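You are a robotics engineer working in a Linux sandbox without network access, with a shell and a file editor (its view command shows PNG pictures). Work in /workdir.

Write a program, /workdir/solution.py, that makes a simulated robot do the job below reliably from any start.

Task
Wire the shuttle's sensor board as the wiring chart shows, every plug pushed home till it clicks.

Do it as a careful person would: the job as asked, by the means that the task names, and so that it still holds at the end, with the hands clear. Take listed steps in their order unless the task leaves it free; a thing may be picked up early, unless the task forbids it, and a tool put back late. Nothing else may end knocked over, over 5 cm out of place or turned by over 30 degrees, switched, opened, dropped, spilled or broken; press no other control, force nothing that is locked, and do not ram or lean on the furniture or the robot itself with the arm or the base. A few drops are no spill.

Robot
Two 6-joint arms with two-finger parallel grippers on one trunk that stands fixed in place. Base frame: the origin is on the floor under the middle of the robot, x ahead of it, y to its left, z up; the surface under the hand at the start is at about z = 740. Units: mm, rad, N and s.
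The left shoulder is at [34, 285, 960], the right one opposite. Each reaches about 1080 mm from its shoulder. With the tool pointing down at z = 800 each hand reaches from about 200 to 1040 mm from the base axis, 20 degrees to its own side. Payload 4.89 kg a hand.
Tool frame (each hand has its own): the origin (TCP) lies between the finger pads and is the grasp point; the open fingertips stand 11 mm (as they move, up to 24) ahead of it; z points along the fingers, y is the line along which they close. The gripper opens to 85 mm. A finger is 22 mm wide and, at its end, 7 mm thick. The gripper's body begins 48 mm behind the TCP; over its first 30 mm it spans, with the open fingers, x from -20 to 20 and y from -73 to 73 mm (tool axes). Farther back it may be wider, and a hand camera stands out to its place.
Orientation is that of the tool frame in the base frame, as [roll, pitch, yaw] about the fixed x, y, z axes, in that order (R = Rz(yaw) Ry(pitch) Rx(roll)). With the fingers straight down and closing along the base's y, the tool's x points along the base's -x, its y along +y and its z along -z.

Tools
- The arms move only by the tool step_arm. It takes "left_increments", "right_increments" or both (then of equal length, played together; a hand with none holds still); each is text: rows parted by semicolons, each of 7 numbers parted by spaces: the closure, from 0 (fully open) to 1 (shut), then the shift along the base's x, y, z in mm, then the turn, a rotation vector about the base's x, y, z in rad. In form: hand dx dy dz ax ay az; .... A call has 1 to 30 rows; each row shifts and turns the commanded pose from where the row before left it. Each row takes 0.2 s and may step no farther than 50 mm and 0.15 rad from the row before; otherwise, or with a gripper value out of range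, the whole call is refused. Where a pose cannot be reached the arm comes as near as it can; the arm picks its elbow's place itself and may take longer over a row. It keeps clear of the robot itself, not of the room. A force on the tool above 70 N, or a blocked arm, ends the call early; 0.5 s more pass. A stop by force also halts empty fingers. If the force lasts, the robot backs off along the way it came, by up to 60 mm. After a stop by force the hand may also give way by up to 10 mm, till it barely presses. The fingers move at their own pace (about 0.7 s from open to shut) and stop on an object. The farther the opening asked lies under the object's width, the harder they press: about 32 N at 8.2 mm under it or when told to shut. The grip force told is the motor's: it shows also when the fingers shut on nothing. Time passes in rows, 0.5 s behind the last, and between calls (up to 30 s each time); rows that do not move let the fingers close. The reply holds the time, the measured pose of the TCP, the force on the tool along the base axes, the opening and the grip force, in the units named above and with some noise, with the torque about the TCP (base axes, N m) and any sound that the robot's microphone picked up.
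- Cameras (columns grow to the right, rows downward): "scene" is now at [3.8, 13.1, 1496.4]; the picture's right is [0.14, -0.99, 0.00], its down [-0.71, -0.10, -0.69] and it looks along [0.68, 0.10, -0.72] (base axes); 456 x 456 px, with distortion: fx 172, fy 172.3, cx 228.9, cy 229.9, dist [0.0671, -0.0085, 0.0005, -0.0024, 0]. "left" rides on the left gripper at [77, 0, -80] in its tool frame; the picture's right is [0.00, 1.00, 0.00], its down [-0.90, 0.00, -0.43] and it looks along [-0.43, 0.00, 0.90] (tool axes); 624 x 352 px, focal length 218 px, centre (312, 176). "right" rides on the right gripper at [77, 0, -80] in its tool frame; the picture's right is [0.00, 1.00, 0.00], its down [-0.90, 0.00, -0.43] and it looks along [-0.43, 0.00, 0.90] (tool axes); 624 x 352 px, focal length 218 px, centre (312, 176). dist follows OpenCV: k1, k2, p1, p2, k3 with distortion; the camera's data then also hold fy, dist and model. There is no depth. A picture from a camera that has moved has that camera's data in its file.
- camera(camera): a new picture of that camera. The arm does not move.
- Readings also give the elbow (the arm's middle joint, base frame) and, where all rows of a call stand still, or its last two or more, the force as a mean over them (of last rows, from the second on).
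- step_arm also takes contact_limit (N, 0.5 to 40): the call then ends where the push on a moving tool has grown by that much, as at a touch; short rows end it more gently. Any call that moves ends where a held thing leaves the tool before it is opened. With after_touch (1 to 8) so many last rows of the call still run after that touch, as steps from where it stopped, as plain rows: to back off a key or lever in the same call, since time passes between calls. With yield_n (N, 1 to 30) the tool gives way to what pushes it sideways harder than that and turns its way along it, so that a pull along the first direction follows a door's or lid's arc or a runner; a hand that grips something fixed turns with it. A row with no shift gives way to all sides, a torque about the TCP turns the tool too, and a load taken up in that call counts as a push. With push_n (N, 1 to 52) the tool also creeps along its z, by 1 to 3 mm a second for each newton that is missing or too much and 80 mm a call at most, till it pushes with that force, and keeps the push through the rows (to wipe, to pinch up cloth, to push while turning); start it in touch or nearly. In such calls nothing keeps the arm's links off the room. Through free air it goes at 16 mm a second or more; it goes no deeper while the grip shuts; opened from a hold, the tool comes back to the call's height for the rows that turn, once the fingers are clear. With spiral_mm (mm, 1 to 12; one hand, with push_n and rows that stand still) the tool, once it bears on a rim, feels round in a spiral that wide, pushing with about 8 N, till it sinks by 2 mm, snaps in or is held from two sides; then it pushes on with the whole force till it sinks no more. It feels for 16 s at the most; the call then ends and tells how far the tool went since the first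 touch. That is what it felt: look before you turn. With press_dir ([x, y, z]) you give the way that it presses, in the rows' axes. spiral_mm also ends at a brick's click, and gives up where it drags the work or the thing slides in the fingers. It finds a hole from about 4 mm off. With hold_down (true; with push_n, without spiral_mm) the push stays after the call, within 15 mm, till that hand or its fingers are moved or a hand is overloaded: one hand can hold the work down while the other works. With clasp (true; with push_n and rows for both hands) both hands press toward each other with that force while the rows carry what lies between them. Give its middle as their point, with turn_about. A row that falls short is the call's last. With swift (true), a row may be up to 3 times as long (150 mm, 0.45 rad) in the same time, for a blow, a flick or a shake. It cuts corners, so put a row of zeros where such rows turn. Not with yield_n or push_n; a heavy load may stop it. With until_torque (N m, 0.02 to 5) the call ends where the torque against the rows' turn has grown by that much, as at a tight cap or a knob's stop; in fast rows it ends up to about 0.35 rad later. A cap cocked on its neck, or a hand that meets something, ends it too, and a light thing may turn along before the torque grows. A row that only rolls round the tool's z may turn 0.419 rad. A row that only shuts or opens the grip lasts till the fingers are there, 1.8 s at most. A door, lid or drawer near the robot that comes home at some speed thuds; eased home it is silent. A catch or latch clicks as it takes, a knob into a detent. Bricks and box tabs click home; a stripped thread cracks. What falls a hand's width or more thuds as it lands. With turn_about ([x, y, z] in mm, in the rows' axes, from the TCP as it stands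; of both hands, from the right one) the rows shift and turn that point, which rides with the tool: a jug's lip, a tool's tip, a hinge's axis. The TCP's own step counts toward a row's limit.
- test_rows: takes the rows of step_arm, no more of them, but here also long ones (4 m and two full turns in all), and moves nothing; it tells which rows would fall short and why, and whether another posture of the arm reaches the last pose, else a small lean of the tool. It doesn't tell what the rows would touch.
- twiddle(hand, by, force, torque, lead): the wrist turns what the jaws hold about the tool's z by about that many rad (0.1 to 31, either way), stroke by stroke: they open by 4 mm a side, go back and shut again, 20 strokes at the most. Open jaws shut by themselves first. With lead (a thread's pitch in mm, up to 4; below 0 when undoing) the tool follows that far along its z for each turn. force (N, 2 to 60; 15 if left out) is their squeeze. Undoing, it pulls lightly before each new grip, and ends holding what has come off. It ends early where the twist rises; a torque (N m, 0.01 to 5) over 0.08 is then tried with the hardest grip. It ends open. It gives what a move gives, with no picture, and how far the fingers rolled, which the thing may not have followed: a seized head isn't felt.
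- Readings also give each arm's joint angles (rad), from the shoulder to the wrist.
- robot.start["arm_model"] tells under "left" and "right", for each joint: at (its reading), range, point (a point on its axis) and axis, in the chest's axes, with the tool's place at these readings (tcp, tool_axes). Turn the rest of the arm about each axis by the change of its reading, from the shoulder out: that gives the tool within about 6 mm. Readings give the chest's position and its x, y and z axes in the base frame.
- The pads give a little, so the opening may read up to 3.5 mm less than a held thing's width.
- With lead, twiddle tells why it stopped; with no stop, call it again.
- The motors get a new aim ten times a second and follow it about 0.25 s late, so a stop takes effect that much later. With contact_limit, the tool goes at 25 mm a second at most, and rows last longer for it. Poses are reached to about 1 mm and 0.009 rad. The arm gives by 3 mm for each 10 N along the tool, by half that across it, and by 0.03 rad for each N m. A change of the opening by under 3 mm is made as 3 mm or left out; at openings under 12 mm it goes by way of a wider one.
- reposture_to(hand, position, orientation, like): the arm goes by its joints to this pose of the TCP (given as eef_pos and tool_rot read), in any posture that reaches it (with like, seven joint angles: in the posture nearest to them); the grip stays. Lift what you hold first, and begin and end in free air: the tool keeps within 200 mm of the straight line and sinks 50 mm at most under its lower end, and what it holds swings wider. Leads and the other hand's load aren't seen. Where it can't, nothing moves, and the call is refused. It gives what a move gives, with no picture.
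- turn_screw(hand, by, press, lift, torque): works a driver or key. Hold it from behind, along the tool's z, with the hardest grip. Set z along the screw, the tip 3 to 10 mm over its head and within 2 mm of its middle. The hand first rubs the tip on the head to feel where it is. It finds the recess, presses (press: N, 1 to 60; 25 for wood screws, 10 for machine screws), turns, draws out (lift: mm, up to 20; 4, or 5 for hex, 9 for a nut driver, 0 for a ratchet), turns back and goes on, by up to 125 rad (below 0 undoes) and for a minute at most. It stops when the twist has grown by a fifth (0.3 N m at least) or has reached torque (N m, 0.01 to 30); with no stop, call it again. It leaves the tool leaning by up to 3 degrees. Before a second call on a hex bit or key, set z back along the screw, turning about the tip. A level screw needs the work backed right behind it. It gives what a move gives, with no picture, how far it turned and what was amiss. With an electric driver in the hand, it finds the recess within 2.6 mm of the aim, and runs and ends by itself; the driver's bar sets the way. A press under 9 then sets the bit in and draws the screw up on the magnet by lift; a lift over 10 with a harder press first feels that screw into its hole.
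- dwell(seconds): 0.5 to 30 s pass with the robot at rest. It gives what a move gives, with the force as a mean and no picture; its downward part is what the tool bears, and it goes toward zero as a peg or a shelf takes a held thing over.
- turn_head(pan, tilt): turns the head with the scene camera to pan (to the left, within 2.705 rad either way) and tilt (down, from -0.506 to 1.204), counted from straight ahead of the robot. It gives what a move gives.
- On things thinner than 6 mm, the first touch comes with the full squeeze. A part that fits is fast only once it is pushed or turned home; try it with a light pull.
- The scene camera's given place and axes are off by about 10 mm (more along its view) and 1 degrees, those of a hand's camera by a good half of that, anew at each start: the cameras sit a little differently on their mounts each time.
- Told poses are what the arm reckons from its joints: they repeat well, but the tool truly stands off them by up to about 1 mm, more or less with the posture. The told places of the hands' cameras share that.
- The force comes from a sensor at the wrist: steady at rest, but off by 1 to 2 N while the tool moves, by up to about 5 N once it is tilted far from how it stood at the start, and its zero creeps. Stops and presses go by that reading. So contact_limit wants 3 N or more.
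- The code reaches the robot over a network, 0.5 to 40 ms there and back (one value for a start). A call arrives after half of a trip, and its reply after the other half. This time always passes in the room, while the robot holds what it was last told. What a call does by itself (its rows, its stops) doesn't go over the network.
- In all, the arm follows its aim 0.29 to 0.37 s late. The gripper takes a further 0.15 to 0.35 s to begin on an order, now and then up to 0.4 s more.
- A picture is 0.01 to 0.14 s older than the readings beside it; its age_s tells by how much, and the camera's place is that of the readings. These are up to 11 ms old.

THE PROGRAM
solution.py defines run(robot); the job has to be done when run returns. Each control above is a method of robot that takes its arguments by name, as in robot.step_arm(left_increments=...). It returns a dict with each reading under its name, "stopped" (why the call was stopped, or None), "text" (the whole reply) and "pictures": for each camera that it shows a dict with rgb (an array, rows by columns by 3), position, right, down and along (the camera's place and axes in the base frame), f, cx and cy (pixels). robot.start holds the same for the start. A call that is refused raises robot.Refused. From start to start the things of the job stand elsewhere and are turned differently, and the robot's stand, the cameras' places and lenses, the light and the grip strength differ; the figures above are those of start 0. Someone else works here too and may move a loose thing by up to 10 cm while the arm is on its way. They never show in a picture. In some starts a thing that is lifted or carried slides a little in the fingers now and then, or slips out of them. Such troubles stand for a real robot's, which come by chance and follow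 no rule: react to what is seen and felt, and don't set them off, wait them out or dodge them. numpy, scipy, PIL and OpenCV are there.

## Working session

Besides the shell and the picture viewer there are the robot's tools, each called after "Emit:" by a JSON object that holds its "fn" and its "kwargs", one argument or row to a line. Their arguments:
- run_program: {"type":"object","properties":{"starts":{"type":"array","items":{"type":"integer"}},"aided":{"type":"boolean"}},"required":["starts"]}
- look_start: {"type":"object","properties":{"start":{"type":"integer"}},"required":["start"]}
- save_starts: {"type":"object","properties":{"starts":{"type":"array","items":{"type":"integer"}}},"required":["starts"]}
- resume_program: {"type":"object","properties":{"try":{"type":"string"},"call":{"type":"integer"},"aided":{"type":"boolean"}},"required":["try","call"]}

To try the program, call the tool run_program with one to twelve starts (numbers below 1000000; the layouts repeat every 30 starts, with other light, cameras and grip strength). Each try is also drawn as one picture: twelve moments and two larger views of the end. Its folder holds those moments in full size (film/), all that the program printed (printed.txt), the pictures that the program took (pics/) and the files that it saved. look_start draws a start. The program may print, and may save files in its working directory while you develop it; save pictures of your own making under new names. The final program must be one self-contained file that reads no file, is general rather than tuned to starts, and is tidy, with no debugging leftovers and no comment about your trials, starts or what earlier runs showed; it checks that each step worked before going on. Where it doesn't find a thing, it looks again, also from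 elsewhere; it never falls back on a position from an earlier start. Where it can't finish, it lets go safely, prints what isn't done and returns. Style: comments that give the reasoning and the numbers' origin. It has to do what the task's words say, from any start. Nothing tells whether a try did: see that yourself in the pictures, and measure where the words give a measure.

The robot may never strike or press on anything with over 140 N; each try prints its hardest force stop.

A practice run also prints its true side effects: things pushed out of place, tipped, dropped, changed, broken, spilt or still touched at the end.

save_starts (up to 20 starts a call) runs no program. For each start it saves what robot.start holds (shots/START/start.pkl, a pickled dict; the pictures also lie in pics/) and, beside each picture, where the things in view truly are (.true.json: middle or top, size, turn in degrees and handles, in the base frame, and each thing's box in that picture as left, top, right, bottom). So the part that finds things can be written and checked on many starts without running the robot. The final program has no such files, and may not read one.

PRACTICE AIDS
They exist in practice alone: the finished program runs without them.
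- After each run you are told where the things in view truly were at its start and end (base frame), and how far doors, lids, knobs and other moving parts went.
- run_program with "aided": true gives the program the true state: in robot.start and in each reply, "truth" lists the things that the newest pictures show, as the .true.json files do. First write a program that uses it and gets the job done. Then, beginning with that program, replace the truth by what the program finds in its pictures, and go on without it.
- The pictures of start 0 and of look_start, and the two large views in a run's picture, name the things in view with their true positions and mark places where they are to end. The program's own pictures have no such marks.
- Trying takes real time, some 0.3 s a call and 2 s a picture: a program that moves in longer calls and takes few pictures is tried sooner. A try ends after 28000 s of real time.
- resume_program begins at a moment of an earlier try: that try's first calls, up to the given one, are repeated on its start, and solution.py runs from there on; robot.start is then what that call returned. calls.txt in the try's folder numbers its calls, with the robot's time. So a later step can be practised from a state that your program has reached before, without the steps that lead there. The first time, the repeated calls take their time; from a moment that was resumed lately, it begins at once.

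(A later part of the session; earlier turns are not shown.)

```bash
cd /workdir; for d in 038_start56 039_start51; do grep -E '^#' runs/$d/log.txt | grep -v lanes| cut -c1-170 | head -22; done; python3 - <<'EOF'
import cv2,numpy as np,glob
fs=sorted(glob.glob('runs/038*/m0*.jpg'))[:4]+sorted(glob.glob('runs/039*/m0*.jpg'))[:4]
ims=[cv2.resize(cv2.imread(f),None,fx=.55,fy=.55,interpolation=cv2.INTER_AREA) for f in fs]
if len(ims)%2: ims.append(ims[0]*0)
cv2.imwrite('view/a.png',np.vstack([np.hstack(ims[i:i+2]) for i in range(0,len(ims),2)]))
EOF
ps aux --sort=-%cpu | head -4 | cut -c1-150
```

```text
# v7 map 0 {'r': [(175,511,1.56), (187,9,-1.28)], 'y': [(203,162,-0.41)], 'g': [(153,471,1.82), (116,-34,-1.68)], 'b': [(249,44,1.68), (131,-452,-1.39)], 'w': [(134,160,1
# v7 bound red yellow pinned
# v7 covers {'ry': 1.2, 'yr': 1.2}
# v7 loosen red (175,511,1.56)
# v8 take red cord(176,448,1.51)/d1.6r0.00 -> cord(176,448,1.52)/d1.6r0.00
# v8 carried [(207,473,1.51)]  None [3.3]
# v16 map 1 {'r': [(203,536,1.53), (189,27,-1.36)], 'y': [(198,190,-0.06)], 'g': [(153,472,1.82), (116,-34,-1.68)], 'b': [(249,43,1.68), (131,-452,-1.39)], 'w': [(133,160
# v16 bound red yellow pinned
# v16 covers {'ry': 1.1, 'yr': 1.1}
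# v16 pull apart ['red', 'yellow']
# v17 take red plug(203,536,1.53)/d7.0r0.00 -> plug(202,541,1.49)/d7.0r0.00
# v18 take yellow cord(254,192,0.02)/d1.6r0.00 -> cord(254,191,0.02)/d1.6r0.00
# v18 carried [(202,520,1.57), (207,-617,-1.57)]  None [15.5, 2.6]
# v18 HEARD 526.2 thud, thud
# v26 map 2 {'r': [(204,512,1.55), (195,2,-1.60)], 'y': [], 'g': [(153,472,1.82), (116,-34,-1.68)], 'b': [(248,44,1.72), (127,-455,-1.36)], 'w': [(133,161,1.53), (133,-35
# v26 covers {} movers:r
# v26 chosen red -30
# v27 take red plug(204,512,1.55)/d7.0r0.00 -> plug(204,518,1.53)/d7.0r0.00
# v28 take red plug(195,2,-1.60)/d7.0r0.00 -> plug(196,-3,-1.60)/d7.0r0.00
# v28 carried [(100,-130,1.63), (70,-645,-1.51)]  None [15.5, 15.5]
# v28 stretched
# v36 map 3 {'r': [(94,-130,1.62), (74,-644,-1.46)], 'y': [], 'g': [(153,471,1.82), (116,-34,-1.68)], 'b': [(248,44,1.73), (127,-455,-1.36)], 'w': [(134,160,1.54), (133,-
# v7 map 0 {'r': [(56,-131,1.41), (66,-655,-1.40)], 'y': [(228,205,0.22)], 'g': [(199,-67,1.58), (201,-581,-1.55)], 'b': [(88,540,1.57), (80,16,-1.57)], 'w': [(134,-70,1.
# v7 covers {} falling:y exposed:y movers:y
# v7 rescue yellow (307,181,-2.84) plug(228,205,0.22)/d7.0r0.00 [(145,575,1.51), (175,60,-1.63)]
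# v8 take yellow plug(228,205,0.22)/d7.0r0.00 -> plug(224,205,0.27)/d7.0r0.00
# v9 rescue None
# v9 map 1 {'r': [(61,-144,1.40)], 'y': [(168,33,-1.30)], 'g': [(200,-71,1.54)], 'b': [(82,12,-1.57)], 'w': [(135,-75,1.45)]}
# v10 take yellow plug(168,33,-1.30)/d7.0r0.00 -> plug(178,28,-1.29)/d7.0r0.00
# v10 carried [(145,575,1.51), (175,60,-1.63)]  None [15.6, 15.6]
# v10 stretched
# v14 map 2 {'r': [(56,-131,1.41), (66,-656,-1.40)], 'y': [(137,591,1.38), (184,68,-1.52)], 'g': [(196,-58,1.54), (201,-582,-1.56)], 'b': [(90,547,1.60), (90,22,-1.54)], 
# v14 covers {} movers:ygr
# v14 chosen yellow -30
# v15 take yellow plug(137,591,1.38)/d7.0r0.00 -> plug(142,580,1.39)/d7.0r0.00
# v16 take yellow plug(184,68,-1.52)/d7.0r0.00 -> plug(188,53,-1.54)/d7.0r0.00
# v17 take yellow plug(142,580,1.39)/d7.0r0.00 -> plug(142,581,1.39)/d7.0r0.00
# v18 take yellow plug(188,53,-1.54)/d7.0r0.00 -> plug(188,55,-1.54)/d7.0r0.00
# v18 touched stopped in row 6 (right hand): the force [array([0.053, 0.432, 6.74 ]), array([-0.334, -0.394,  8.84 ])]
# v18 GRIP FAILED [(24.0, 24.0)]
# v19 take yellow plug(142,581,1.39)/d7.0r0.00 -> plug(147,580,1.31)/d7.0r0.00
# v20 take yellow plug(188,55,-1.54)/d7.0r0.00 -> plug(193,55,-1.53)/d2.7r0.00
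# v20 touched stopped in row 6 (right hand): the force [array([ 0.112, -0.405,  3.34 ]), array([0.001, 0.442, 6.44 ])]
# v20 GRIP FAILED [(24.0, 24.0)]
USER       PID %CPU %MEM    VSZ   RSS TTY      STAT START   TIME COMMAND
root         1  0.5  0.3  66348 14164 ?        S<Ll Dec24   5:41 /process_api --firecracker-init --addr 0.0.0.0:2024 --max-ws-buffer-size 32768 --bloc
root     11561  0.1  0.0      0     0 ?        I    11:58   0:00 [kdamond.0]
```

View /workdir/view/a.png

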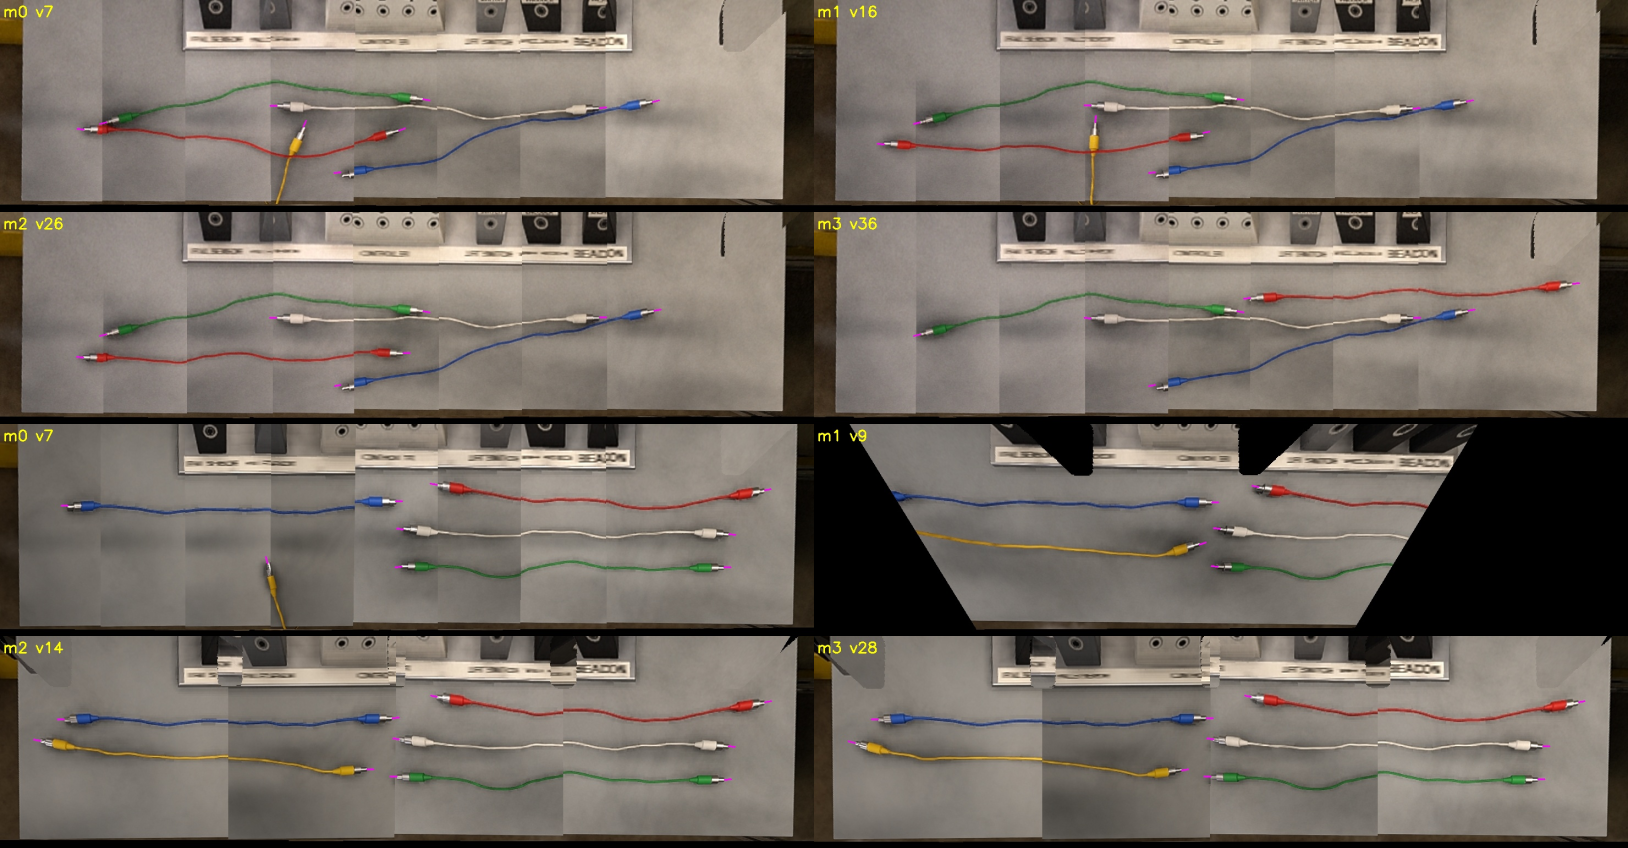

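```bash
cd /workdir && ls && wc -l src/*.py && cat build.sh && sed -n 1,470p src/60_job.py
```

```text
base.py
build.sh
core.py
dev.py
first_maps.pkl
lifts.py
log.txt
maps.py
mine.py
mine2.py
mine3.py
mine4.py
mine5.py
mont.py
old
patch9.py
pics
plan1.py
runs
shots
sim.sh
sim1.py
sol_backup.py
solution.py
src
src_v1
src_v2
src_v3
src_v4
src_v6
src_v7
src_v8
start0
summ.sh
t1.py
t10.py
t2.py
t3.py
t4.py
t5.py
t6.py
t7.py
t8.py
t9.py
traces.pkl
track.py
util.py
view
x_198.py
x_chart.py
x_collect.py
x_dbg.py
x_relay.py
x_rescue.py
x_roll.py
x_stretch.py
x_survey.py
x_watch.py
  107 src/10_geom.py
  145 src/20_arm.py
  211 src/30_board.py
  256 src/40_table.py
  120 src/50_chart.py
  896 src/60_job.py
   58 src/dbg.py
 1793 total
#!/bin/bash
# build.sh [extra files]: joins src/NN_*.py and extras to solution.py
cd /workdir; cat src/[0-9]*.py > core.py; cat core.py "$@" > solution.py


# ---------------------------------------------------------------- handling the leads

GRIP_TILT = 0.2             # keeps the hand's body off the board while a plug goes in
KNUCKLES = (66.0, 20.0, 90.0)   # the hand's half width and half depth, and how far over the tips that is
UPRIGHT_FROM = 72.0         # the u from which the hand needn't lean away from the sensors
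NEAR_HOLD = 80.0            # held this near its plug, a cord carries it; from farther it dangles and kinks
FAR_HOLD = 170.0            # as far from its plug as a cord is ever held for a lift
HANDS_APART = 300.0         # leaves room for the two cameras, which stand out towards each other
PAST_MIDDLE = 140.0         # how far past the robot's middle an arm reaches, near the board
WRIST_TURN = 2.3            # how far the wrist safely turns either way
SEATED = PLUG_TIP - 12.5    # u of the middle of a plug's body when it is home
SIDEWAYS = 420.0            # how far to the side of its port a plugged lead reaches, less 15 mm of slack
SOCKET_OPENING = 26.0       # clears a seated plug by 5 mm, and its neighbours by 12
TIME_LIMIT = 3300.0         # s, some three times what the job takes
WAVE = 18.0                 # how far the waves of a cord stand off the line between its plugs
HANGING = 555.0             # held this high by one plug, a lead's other plug just leaves the table
OVER_CORDS = 2 * CORD_RADIUS + 0.8  # the height at which the fingertips pass over a cord on the table


class Lead:
    """A row of the chart: the lead's colour and the v of its two sockets."""

    def __init__(self, colour, port, sensor):
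        self.colour, self.port, self.sensor = colour, port, sensor
        self.side = 1 if sensor > port else -1
        self.lane = None        # where its left and right plug are to lie before it is plugged in
        self.lifted = 0         # the number of the lift that last moved it
        self.times_laid = 0     # in its lane
        self.times_parked = 0   # elsewhere
        self.kinked = False     # by a hold on its cord
        self.plugged = set()    # the v of the sockets that it is in
        self.failures = []      # spots at which taking or sweeping it came to nothing
        self.crowded = []       # spots at which its plug gives no firm hold
        self.misses = 0         # pushes that did not click

    def forget(self):
        self.failures, self.crowded, self.misses = [], [], 0


def among(spot, spots):
    return any(spot.distance(other) < 10 for other in spots)


def gap(way, other):
    return cdist(way.T, other.T).min()


def laid_out(u_left, u_right, v):
    """The left and the right plug of a straight lead with its middle at v."""
    slant = np.arcsin((u_left - u_right) / LEAD_LENGTH)
    half = LEAD_LENGTH / 2 * np.cos(slant)
    return [Spot(u_left, v + half, slant + np.pi / 2), Spot(u_right, v - half, slant - np.pi / 2)]


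class Hold:
    """A way to take a plug or a cord.

    The fingertips reach depth mm past its axis, and the hand leans away from the board by lean.
    """

    def __init__(self, spot, radius, opening, depth, lean=0.0, tilt=0.0):
        self.spot, self.radius, self.opening = spot, radius, opening
        self.depth, self.lean, self.tilt = depth, lean, tilt
        self.on_plug = radius == PLUG_RADIUS
        self.firm = self.on_plug and depth > 2.9
        # A thing that points at the robot is held back to front.
        self.flip = np.pi * (abs(spot.yaw) > WRIST_TURN)

    def fits(self, width):
        # The pads give, so the opening may read a little less than the thing's width.
        return 13.5 < width < 17.5 if self.on_plug else 0.8 < width < 6.5

    def at(self, spot, lean=0.0):
        """The same hold, with the thing at another spot."""
        moved = copy.copy(self)
        moved.spot, moved.lean = spot, lean
        return moved

    def clearance(self):
        """How far the open fingertips' lowest edge is over the table while the thing lies on it."""
        return (self.radius - self.depth - PAD_HALF_WIDTH * np.sin(self.tilt)
                - (self.opening / 2 + PAD_THICKNESS) * np.sin(self.lean))

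    def pose(self, board, lift=0.0, back=0.0):
        """The hand's pose with the held thing lift mm over the table, drawn back along the fingers."""
        yaw = wrap(self.spot.yaw + self.flip)
        angles = board.yaw + yaw, self.tilt, -np.sign(yaw) * self.lean
        axis = board.point(self.spot.u, self.spot.v, TABLE_Z + self.radius + lift)
        return np.r_[axis - (finger_reach(16.0) - self.depth + back) * tool_axes(*angles)[:, 2], angles]


def set_openings(openings, rows=1):
    for arm, opening in openings.items():
        arm.opening = opening
    play({arm: np.zeros((rows, 6)) for arm in openings})


def let_go(holds):
    """Opens the fingers and leaves them round the things for 2 s, in which these stop rolling."""
    if holds:
        set_openings({arm: hold.opening for arm, hold in holds.items()}, rows=10)
        move({arm: [arm.aim - np.r_[40 * arm.axes[:, 2], 0, 0, 0]] for arm in holds}, stride=15)


class Wiring:
    """The job.

    The cords are springy, a plug's shoulder hooks any cord that it is dragged across, and a nudged
    lead may roll off the table. So the leads are first lifted by both ends, topmost first, into lanes
    on their sensors' side. Then they are plugged in, the front lane first: the loop that a lead
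    makes swings outward, where by then no loose lead is left.
    """

    def __init__(self, robot):
        self.arms = [Arm(robot, "left"), Arm(robot, "right")]
        self.board, self.edges, self.leads = None, None, []

    # ------------------------------------------------------------ looking

    def arm_for(self, *poses):
        """The arm that reaches all the poses best; the other one gets out of its way."""
        other, arm = sorted(self.arms, key=lambda arm: min(map(arm.reaches, poses)))
        other.rest()
        return arm

    def views_from_above(self, vs):
        """From here each arm's camera sees from the sockets to the table's front edge."""
        if self.arms[0].reply["time"] > TIME_LIMIT:
            raise Unfinished("the leads will not come right")
        for arm in vs:
            arm.opening = FULL_OPENING
        hop({arm: self.board.pose(165, v, 970) for arm, v in vs.items()})
        return [arm.look() for arm in vs]

    def table_near(self, v):
        table = Table(self.board, self.views_from_above({self.arm_for(self.board.pose(165, v, 970)): v}), self.edges)
        dbg_table(table)
        return table

    def whole_table(self):
        """The table from four places, or from four more if a loose plug is not seen from those."""
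        views = []
        for places in (((130, -480), (440, -170)), ((590, -20), (285, -325))):
            views += [view for vs in places for view in self.views_from_above(dict(zip(self.arms, vs)))]
            self.edges = self.edges or Table(self.board, views).edges()
            table = Table(self.board, views, self.edges)
            if all(len(table.plugs[lead.colour]) + len(lead.plugged) >= 2 for lead in self.leads):
                break
        dbg_table(table)
        return table

    # ------------------------------------------------------------ where a lead can be taken

    def from_edge(self, spot):
        front, right, left = self.edges
        return min(front - spot.u, spot.v - right, left - spot.v)

    def lean_needed(self, spot, arms, tilt=0.0):
        """How far one of these hands must lean to reach the spot and keep 4 mm off the sensors, or None."""
        if self.from_edge(spot) <= 2:
            return None
        beside = max(spot.v - self.board.sensors[0], self.board.sensors[-1] - spot.v) > 125
        width, depth, height = KNUCKLES
        for lean in (0.0, 0.1, 0.15, 0.2, 0.25, 0.3, 0.35):
            bulge = (abs(np.sin(spot.yaw)) * (width * np.cos(lean) - height * np.sin(lean))
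                     + abs(np.cos(spot.yaw)) * depth)
            # A finger must not come down on the base plate, nor the camera face the board.
            clear = (spot.u > max(bulge + 4, PLATE_EDGE + (7 if lean > 0.22 else 20))
                     and (spot.u > 110 or abs(spot.yaw) < WRIST_TURN))
            pose = Hold(spot, 0.0, 0.0, 0.0, lean, tilt).pose(self.board)
            if (beside or clear) and any(arm.reaches(pose) > 2 for arm in arms):
                return lean
        return None

    def obstacles(self, table, lead, plug=None):
        """What lies higher than a cord, and the other leads' cords."""
        cords = table.other_cords(lead.colour)
        raised = np.zeros_like(cords)
        for v in (v for other in self.leads for v in other.plugged):
            raised |= np.hypot(table.U, table.V - v) < 125
        # A cord leaves its socket 50 mm up, where the hand is some 10 mm wider than at its tips.
        raised = cv2.dilate((raised & cords).astype(np.uint8), np.ones((21, 21), np.uint8)) > 0
        return table.other_plugs(plug) | raised, cords

    def plug_hold(self, table, lead, plug, arms, margin=2, tilt=0.0):
        """A firm hold if the plug lies flat and free, a shallow one over cords beside it, or None."""
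        lean = self.lean_needed(plug, arms, tilt) if plug.score and not among(plug, lead.failures) else None
        if lean is None:
            return None
        high, cords = self.obstacles(table, lead, plug)
        opening = 22.0 if lean else 24.0
        size = PAD_HALF_WIDTH + margin, PAD_HALF_WIDTH + margin, opening / 2 + PAD_THICKNESS + margin
        if table.touches(high, plug, *size) or table.touches(cords, plug, 10, 10, 4):
            return None
        # The fingertips' lowest edge stays a mm over the table, or over the cords.
        floor = 1.0
        if among(plug, lead.crowded) or table.touches(cords, plug, *size) or table.touches(cords, plug, 20, 28, 7):
            floor, tilt = OVER_CORDS, 0.0
        depth = Hold(plug, PLUG_RADIUS, opening, 0.0, lean, tilt).clearance() - floor
        return Hold(plug, PLUG_RADIUS, opening, depth, lean, tilt) if depth > 1.5 else None

    def cord_hold(self, table, lead, near, arms, within, margin=2):
        """A hold on the free stretch of cord that is nearest to a spot and points its way, or None."""
        high, cords = self.obstacles(table, lead)
        size = 12 + margin, 12 + margin, 15 + margin
        for spot in sorted(table.cord_spots(lead.colour), key=near.distance):
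            if spot.distance(near) > within:
                break
            if np.cos(spot.yaw - near.yaw) < 0:
                spot = spot.turned(np.pi)
            # Where the cord rises to a socket, the fingers would miss it.
            lean = self.lean_needed(spot, arms)
            if (lean is None or among(spot, lead.failures) or table.touches(high, spot, *size)
                    or any(np.hypot(spot.u, spot.v - v) < 160 for v in lead.plugged)):
                continue
            hold = Hold(spot, CORD_RADIUS, 16.0, 0.0, lean)
            # From a plug on the base plate it comes down through the air, over any other cord.
            if lean <= 0.3 and table.comes_off_plate(lead.colour, spot):
                hold.depth = hold.clearance() - OVER_CORDS
                return hold
            # On the table it is too thin for fingers that lean more than slightly.
            if lean <= 0.1 and not table.touches(cords, spot, *size):
                hold.depth = CORD_RADIUS - 0.6 - 10 * lean
                return hold
        return None

    def end_hold(self, table, lead, end, arms, within, margin=2):
        """A hold on an end of a lead, by its plug if that can be had."""
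        return (self.plug_hold(table, lead, end, arms, margin)
                or self.cord_hold(table, lead, end, arms, within, margin))

    # ------------------------------------------------------------ single actions

    def check_hold(self, arm, lead, hold):
        """What a close look makes of a planned hold: the thing may have rolled or been moved."""
        table = Table(self.board, [arm.look()], self.edges)
        plugs = [plug for plug in table.plugs[lead.colour] if plug.distance(hold.spot) < 120]
        if hold.on_plug and plugs:
            if not hold.firm and not hold.lean:
                # From close by, the fingers may hide the cord that was seen beside the plug.
                lead.crowded.append(hold.spot)
            found = (self.plug_hold(table, lead, plugs[0], [arm], 0, hold.tilt)
                     or self.cord_hold(table, lead, plugs[0], [arm], 100))
        else:
            found = self.cord_hold(table, lead, hold.spot, [arm], 60, 0)
        dbg('take', lead.colour, hold, '->', found)
        if not found or abs(wrap(found.spot.yaw - hold.spot.yaw)) > 0.7:
            return None
        found.flip = hold.flip
        return found

    def descend(self, holds):
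        """Lowers the open fingers round the things; the arms that met something on the way."""
        for arm, hold in holds.items():
            arm.opening = hold.opening
        move({arm: [hold.pose(self.board, back=22)] for arm, hold in holds.items()})
        for arm in holds:
            arm.trim()
        poses = {arm: hold.pose(self.board) for arm, hold in holds.items()}
        if stopped := move({arm: [pose] for arm, pose in poses.items()}, stride=4, contact_limit=5):
            dbg('touched', stopped[:40], [arm.position - pose[:3] for arm, pose in poses.items()])
            # A touch within the last mm is the table's.
            if blocked := [arm for arm, pose in poses.items() if arm.position[2] > pose[2] + 1.2]:
                return [arm for arm in blocked if f"{arm.name} hand" in stopped] or blocked
            move({arm: [hold.pose(self.board, back=0.8)] for arm, hold in holds.items()})
        return []

    def take(self, plans, firm=False):
        """Grips each arm's lead by its planned hold, all at once; the holds as made, or None.

        A lead's free end often rolls when the other end is gripped or let go, so a hand that has
        got hold keeps it while the other tries again.
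        """
        plans, held = dict(plans), {}
        for _ in range(5):
            for arm, (_, hold) in plans.items():
                arm.opening = hold.opening
            hop({arm: hold.pose(self.board, back=80) for arm, (_, hold) in plans.items()})
            found = {arm: self.check_hold(arm, *plan) for arm, plan in plans.items()}
            if refused := [arm for arm, hold in found.items() if not hold or (firm and not hold.firm)]:
                for arm in refused:
                    lead, hold = plans[arm]
                    (lead.crowded if found[arm] and found[arm].on_plug else lead.failures).append(hold.spot)
                break
            # Only what lies right under the hand is seen well enough, and is known to lie still.
            moved = any(hold.spot.distance(plans[arm][1].spot) > 12 for arm, hold in found.items())
            plans = {arm: (plans[arm][0], hold) for arm, hold in found.items()}
            if moved:
                continue
            if not (failed := self.descend(found)):
                set_openings(dict.fromkeys(found, 0.0))
                failed = [arm for arm, hold in found.items() if not hold.fits(arm.width)]
                held.update({arm: hold for arm, hold in found.items() if arm not in failed})
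            for arm, hold in found.items():
                plans[arm][0].kinked |= arm in held and not hold.on_plug
            if not failed:
                return held
            dbg('GRIP FAILED', [(arm.opening, arm.width) for arm in failed])
            # The next try is a shallower one, or one farther along the cord.
            for lead, hold in map(plans.get, failed):
                (lead.crowded if hold.firm and not among(hold.spot, lead.crowded) else lead.failures).append(hold.spot)
            plans = {arm: plan for arm, plan in plans.items() if arm not in held}
            let_go({arm: found[arm] for arm in plans})
        else:
            for lead, hold in plans.values():
                lead.failures.append(hold.spot)
        let_go(held)
        return None

    def carry(self, holds, goals, lift, sway=0.0, stretch=0.0):
        """Lifts what the arms hold and sets it down at their goals, or where the pull on it grows.

        The hands go sway mm to the left as they rise, and back as they come down. Before that, each
        draws its end out by stretch for a moment.
        """
        there = {arm: hold.at(goals[arm], self.lean_needed(goals[arm], [arm]) or 0.0) for arm, hold in holds.items()}
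        aside = np.r_[sway * self.board.left, 0, 0, 0]
        stopped = move({arm: [hold.pose(self.board, lift) + aside, there[arm].pose(self.board, lift) + aside]
                        for arm, hold in holds.items()}, stride=10, contact_limit=8)
        dbg('carried', list(goals.values()), sway or '', stopped, [arm.width for arm in holds])
        if stretch and not stopped:
            move({arm: [arm.aim + np.r_[stretch * heading(self.board.yaw + goals[arm].yaw), 0, 0, 0]] * 3 + [arm.aim]
                  for arm in holds}, stride=2)
            dbg('stretched')
        self.set_down(there, -aside)

    def set_down(self, holds, aside=0.0):
        """Lowers what the arms hold till it or the fingertips all but touch the table, and lets go."""
        move({arm: [np.r_[arm.aim[:2], hold.pose(self.board, max(0.5, 1.0 - hold.clearance()))[2], arm.aim[3:]] + aside]
              for arm, hold in holds.items()}, stride=5, contact_limit=5)
        let_go(holds)

    def sweep(self, spot):
        """Pushes what lies at the spot away from the board with the sides of the fingers.

        Closing along the board, the hand is slim enough to get right in front of the sensors.
        """
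        dbg('sweep', spot)

        def pose(u, height):
            fingers = Hold(Spot(u, spot.v, 0.0), 0.0, 12.0, -PAD_HALF_WIDTH * np.sin(0.25), tilt=0.25)
            return fingers.pose(self.board, height)

        # The fingers come down behind it, but no nearer than 7 mm to the sockets' faces.
        start, off_plate = max(spot.u - 28, 18.0), PLATE_EDGE + PAD_HALF_WIDTH + 3
        height = PLATE_HEIGHT + 1.5 if start < off_plate else 1.5
        arm = self.arm_for(pose(start, height))
        arm.opening = 12.0
        hop({arm: pose(start, 26.0)})
        arm.trim()
        if not arm.move(pose(start, height), stride=4, contact_limit=5):
            past = max(start, off_plate)
            arm.move(pose(past, height), pose(past + 8, 1.5), pose(max(past + 20, UPRIGHT_FROM), 1.5),
                     stride=2, contact_limit=10)
        arm.shift(40 * UP, stride=15)

    def free_spot(self, table, lead, end):
        """A clear place near an end of a lead where it could lie instead."""
        front, right, left = self.edges
        room = ndimage.distance_transform_edt(table.seen & ~np.logical_or(*self.obstacles(table, lead, end)))
        wants = [(table.U > UPRIGHT_FROM + 20) & (table.U < front - 70) & (table.V > right + 60) & (table.V < left - 60)]
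        wants += [np.hypot(table.U, table.V - v) < LEAD_LENGTH - 50 for v in lead.plugged]
        if not lead.plugged:
            side = np.sign(end.v - max(table.ends(lead.colour), key=end.distance).v)
            wants.append(side * (table.V + self.board.origin[1]) > -PAST_MIDDLE)
        # The hand must not cross a cord on its way down from a socket.
        wants += [(table.V - v) * (end.v - v) > 0 for other in self.leads if other is not lead for v in other.plugged]
        merit = np.minimum(room, 45) - 0.15 * np.abs(np.hypot(table.U - end.u, table.V - end.v) - 40)
        # Where not all of that can be had, the first want counts most.
        cell = np.unravel_index((merit + 1000 * (np.sum(wants, axis=0) + 9 * wants[0])).argmax(), room.shape)
        return table.U[cell], table.V[cell]

    def shift_end(self, lead, hold, goal):
        arm = self.arm_for(hold.pose(self.board), hold.at(goal).pose(self.board))
        if held := self.take({arm: (lead, hold)}):
            self.carry(held, {arm: goal}, 25)

    def haul_in(self, lead, hold):
        """Brings back the free half of a lead that hangs from its socket over the front edge.

        The edge is at about the lead's middle. Raised 180 mm and drawn in, that place stays within
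        the cord's reach from the socket, and the plug comes up over the edge.
        """
        dbg('haul in', lead.colour, hold)
        anchor, = lead.plugged
        side = lead.side if abs(hold.spot.yaw) > WRIST_TURN else np.sign(hold.spot.yaw)
        high, goal = (Spot(120, anchor + side * v, side * np.pi / 2) for v in (160, 110))
        arm = self.arm_for(hold.pose(self.board), hold.at(goal).pose(self.board))
        if held := self.take({arm: (lead, hold)}):
            hold = held[arm]
            arm.move(hold.at(Spot(*hold.spot.at(-30), hold.spot.yaw)).pose(self.board, 30),
                     hold.at(high).pose(self.board, 180), stride=8, contact_limit=8)
            # Coming down, the hand draws back from the plug, or the cord would curl over it.
            self.carry({arm: hold.at(goal)}, {arm: goal}, 20)

    def loosen(self, table, lead, end):
        """Moves an end of a lead that cannot be taken properly where it lies."""
        dbg('loosen', lead.colour, end)
        front, right, left = self.edges
        if hold := self.end_hold(table, lead, end, self.arms, 110 if lead.plugged else FAR_HOLD):
            if lead.plugged and not end.score and end.u > front - 15:
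                return self.haul_in(lead, hold)
            u, v = self.free_spot(table, lead, end)
            yaw = np.clip(hold.spot.yaw, -1.7, 1.7) if hold.on_plug else hold.spot.yaw
            return self.shift_end(lead, hold, Spot(hold.spot.u + u - end.u, hold.spot.v + v - end.v, yaw))
        high, _ = self.obstacles(table, lead, end)
        for spot in (Spot(*end.at(along), 0.0) for along in (-3, -45, -90)):
            if 20 < spot.u < UPRIGHT_FROM and not (among(spot, lead.failures) or table.touches(high, spot, 0, 40, 15)):
                lead.failures.append(spot)
                return self.sweep(spot)
        # The end follows a pull along the cord: from the other end, unless that is plugged in.
        far = end if lead.plugged else max(table.ends(lead.colour), key=end.distance)
        if not (hold := self.end_hold(table, lead, far, self.arms, LEAD_LENGTH)):
            return lead.forget()
        # Where the table has no room left for a pull, the cord is stiff enough for a push.
        room = min(far.v - right, left - far.v) - 50
        u, v = hold.spot.at(min(room, 90) if room > 30 and not lead.plugged else -70)
        self.shift_end(lead, hold, Spot(np.clip(u, UPRIGHT_FROM + 20, front - 80), v, hold.spot.yaw))

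    def before_socket(self, hold, u, v, lift=0.0):
        """The hand's pose with the held plug u mm before the socket at v, and lift mm higher than that."""
        return hold.at(Spot(u, v, 0.0)).pose(self.board, self.board.origin[2] - TABLE_Z - PLUG_RADIUS + lift)

    def push(self, arm, hold, v):
        """Pushes the held plug into its socket; whether it came up against something.

        The catch takes some 14 N; the arm's give lets the force grow gently beyond the seat.
        """
        arm.clicks = 0
        stopped = arm.move(self.before_socket(hold, SEATED - 11, v), stride=1.5, contact_limit=20)
        dbg('pushed', round(v), arm.clicks, arm.position - self.before_socket(hold, SEATED, v)[:3], arm.force, bool(stopped))
        return bool(stopped) or arm.force @ self.board.inward < -10

    def leave_socket(self, arm):
        set_openings({arm: SOCKET_OPENING})
        arm.shift(50 * UP - 10 * self.board.inward, stride=15)

    def seat(self, arm, hold, v):
        """Pushes the held plug from right before its socket till it clicks, feeling for the hole if need be."""
        ready = arm.aim
        arm.trim()
        dbg_held(arm, self.board, v)
        self.push(arm, hold, v)
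        if not arm.clicks and hold.fits(arm.width):
            arm.move(ready, stride=5)
            arm.wait(3, push_n=28, spiral_mm=6, press_dir=self.board.inward.tolist())
            arm.aim_as_measured()
            dbg('SPIRAL', v, arm.clicks, arm.position - ready[:3], arm.force)
        if not arm.clicks:
            arm.shift(-30 * self.board.inward, stride=10)
        return arm.clicks > 0

    def plug_in(self, lead, holds, sockets):
        """Plugs in the held plugs, the port's first. sockets tells the v for each arm.

        A plug that has to wait is carried along just over the table, so that the cord stays slack.
        """
        arm, *others = sorted(holds, key=lambda arm: sockets[arm] != lead.port)
        hold, v = holds[arm], sockets[arm]
        # It travels 30 mm higher than the sockets, so that it passes over the cords that leave them.
        ways = {arm: [hold.pose(self.board, SOCKET_HEIGHT + 22), self.before_socket(hold, 95, v, 30),
                      self.before_socket(hold, PLUG_TIP + 20, v), self.before_socket(hold, PLUG_TIP + 4, v)]}
        waiting = {other: holds[other].at(Spot(lead.lane[lead.side > 0].u, v + SIDEWAYS * lead.side, lead.side * np.pi / 2))
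                   for other in others}
        for other, there in waiting.items():
            ways[other] = [holds[other].pose(self.board, 4) - np.r_[10 * lead.side * self.board.left, 0, 0, 0],
                           *[there.pose(self.board, 4)] * 3]
        if (stopped := move(ways, stride=15)) or not self.seat(arm, hold, v):
```

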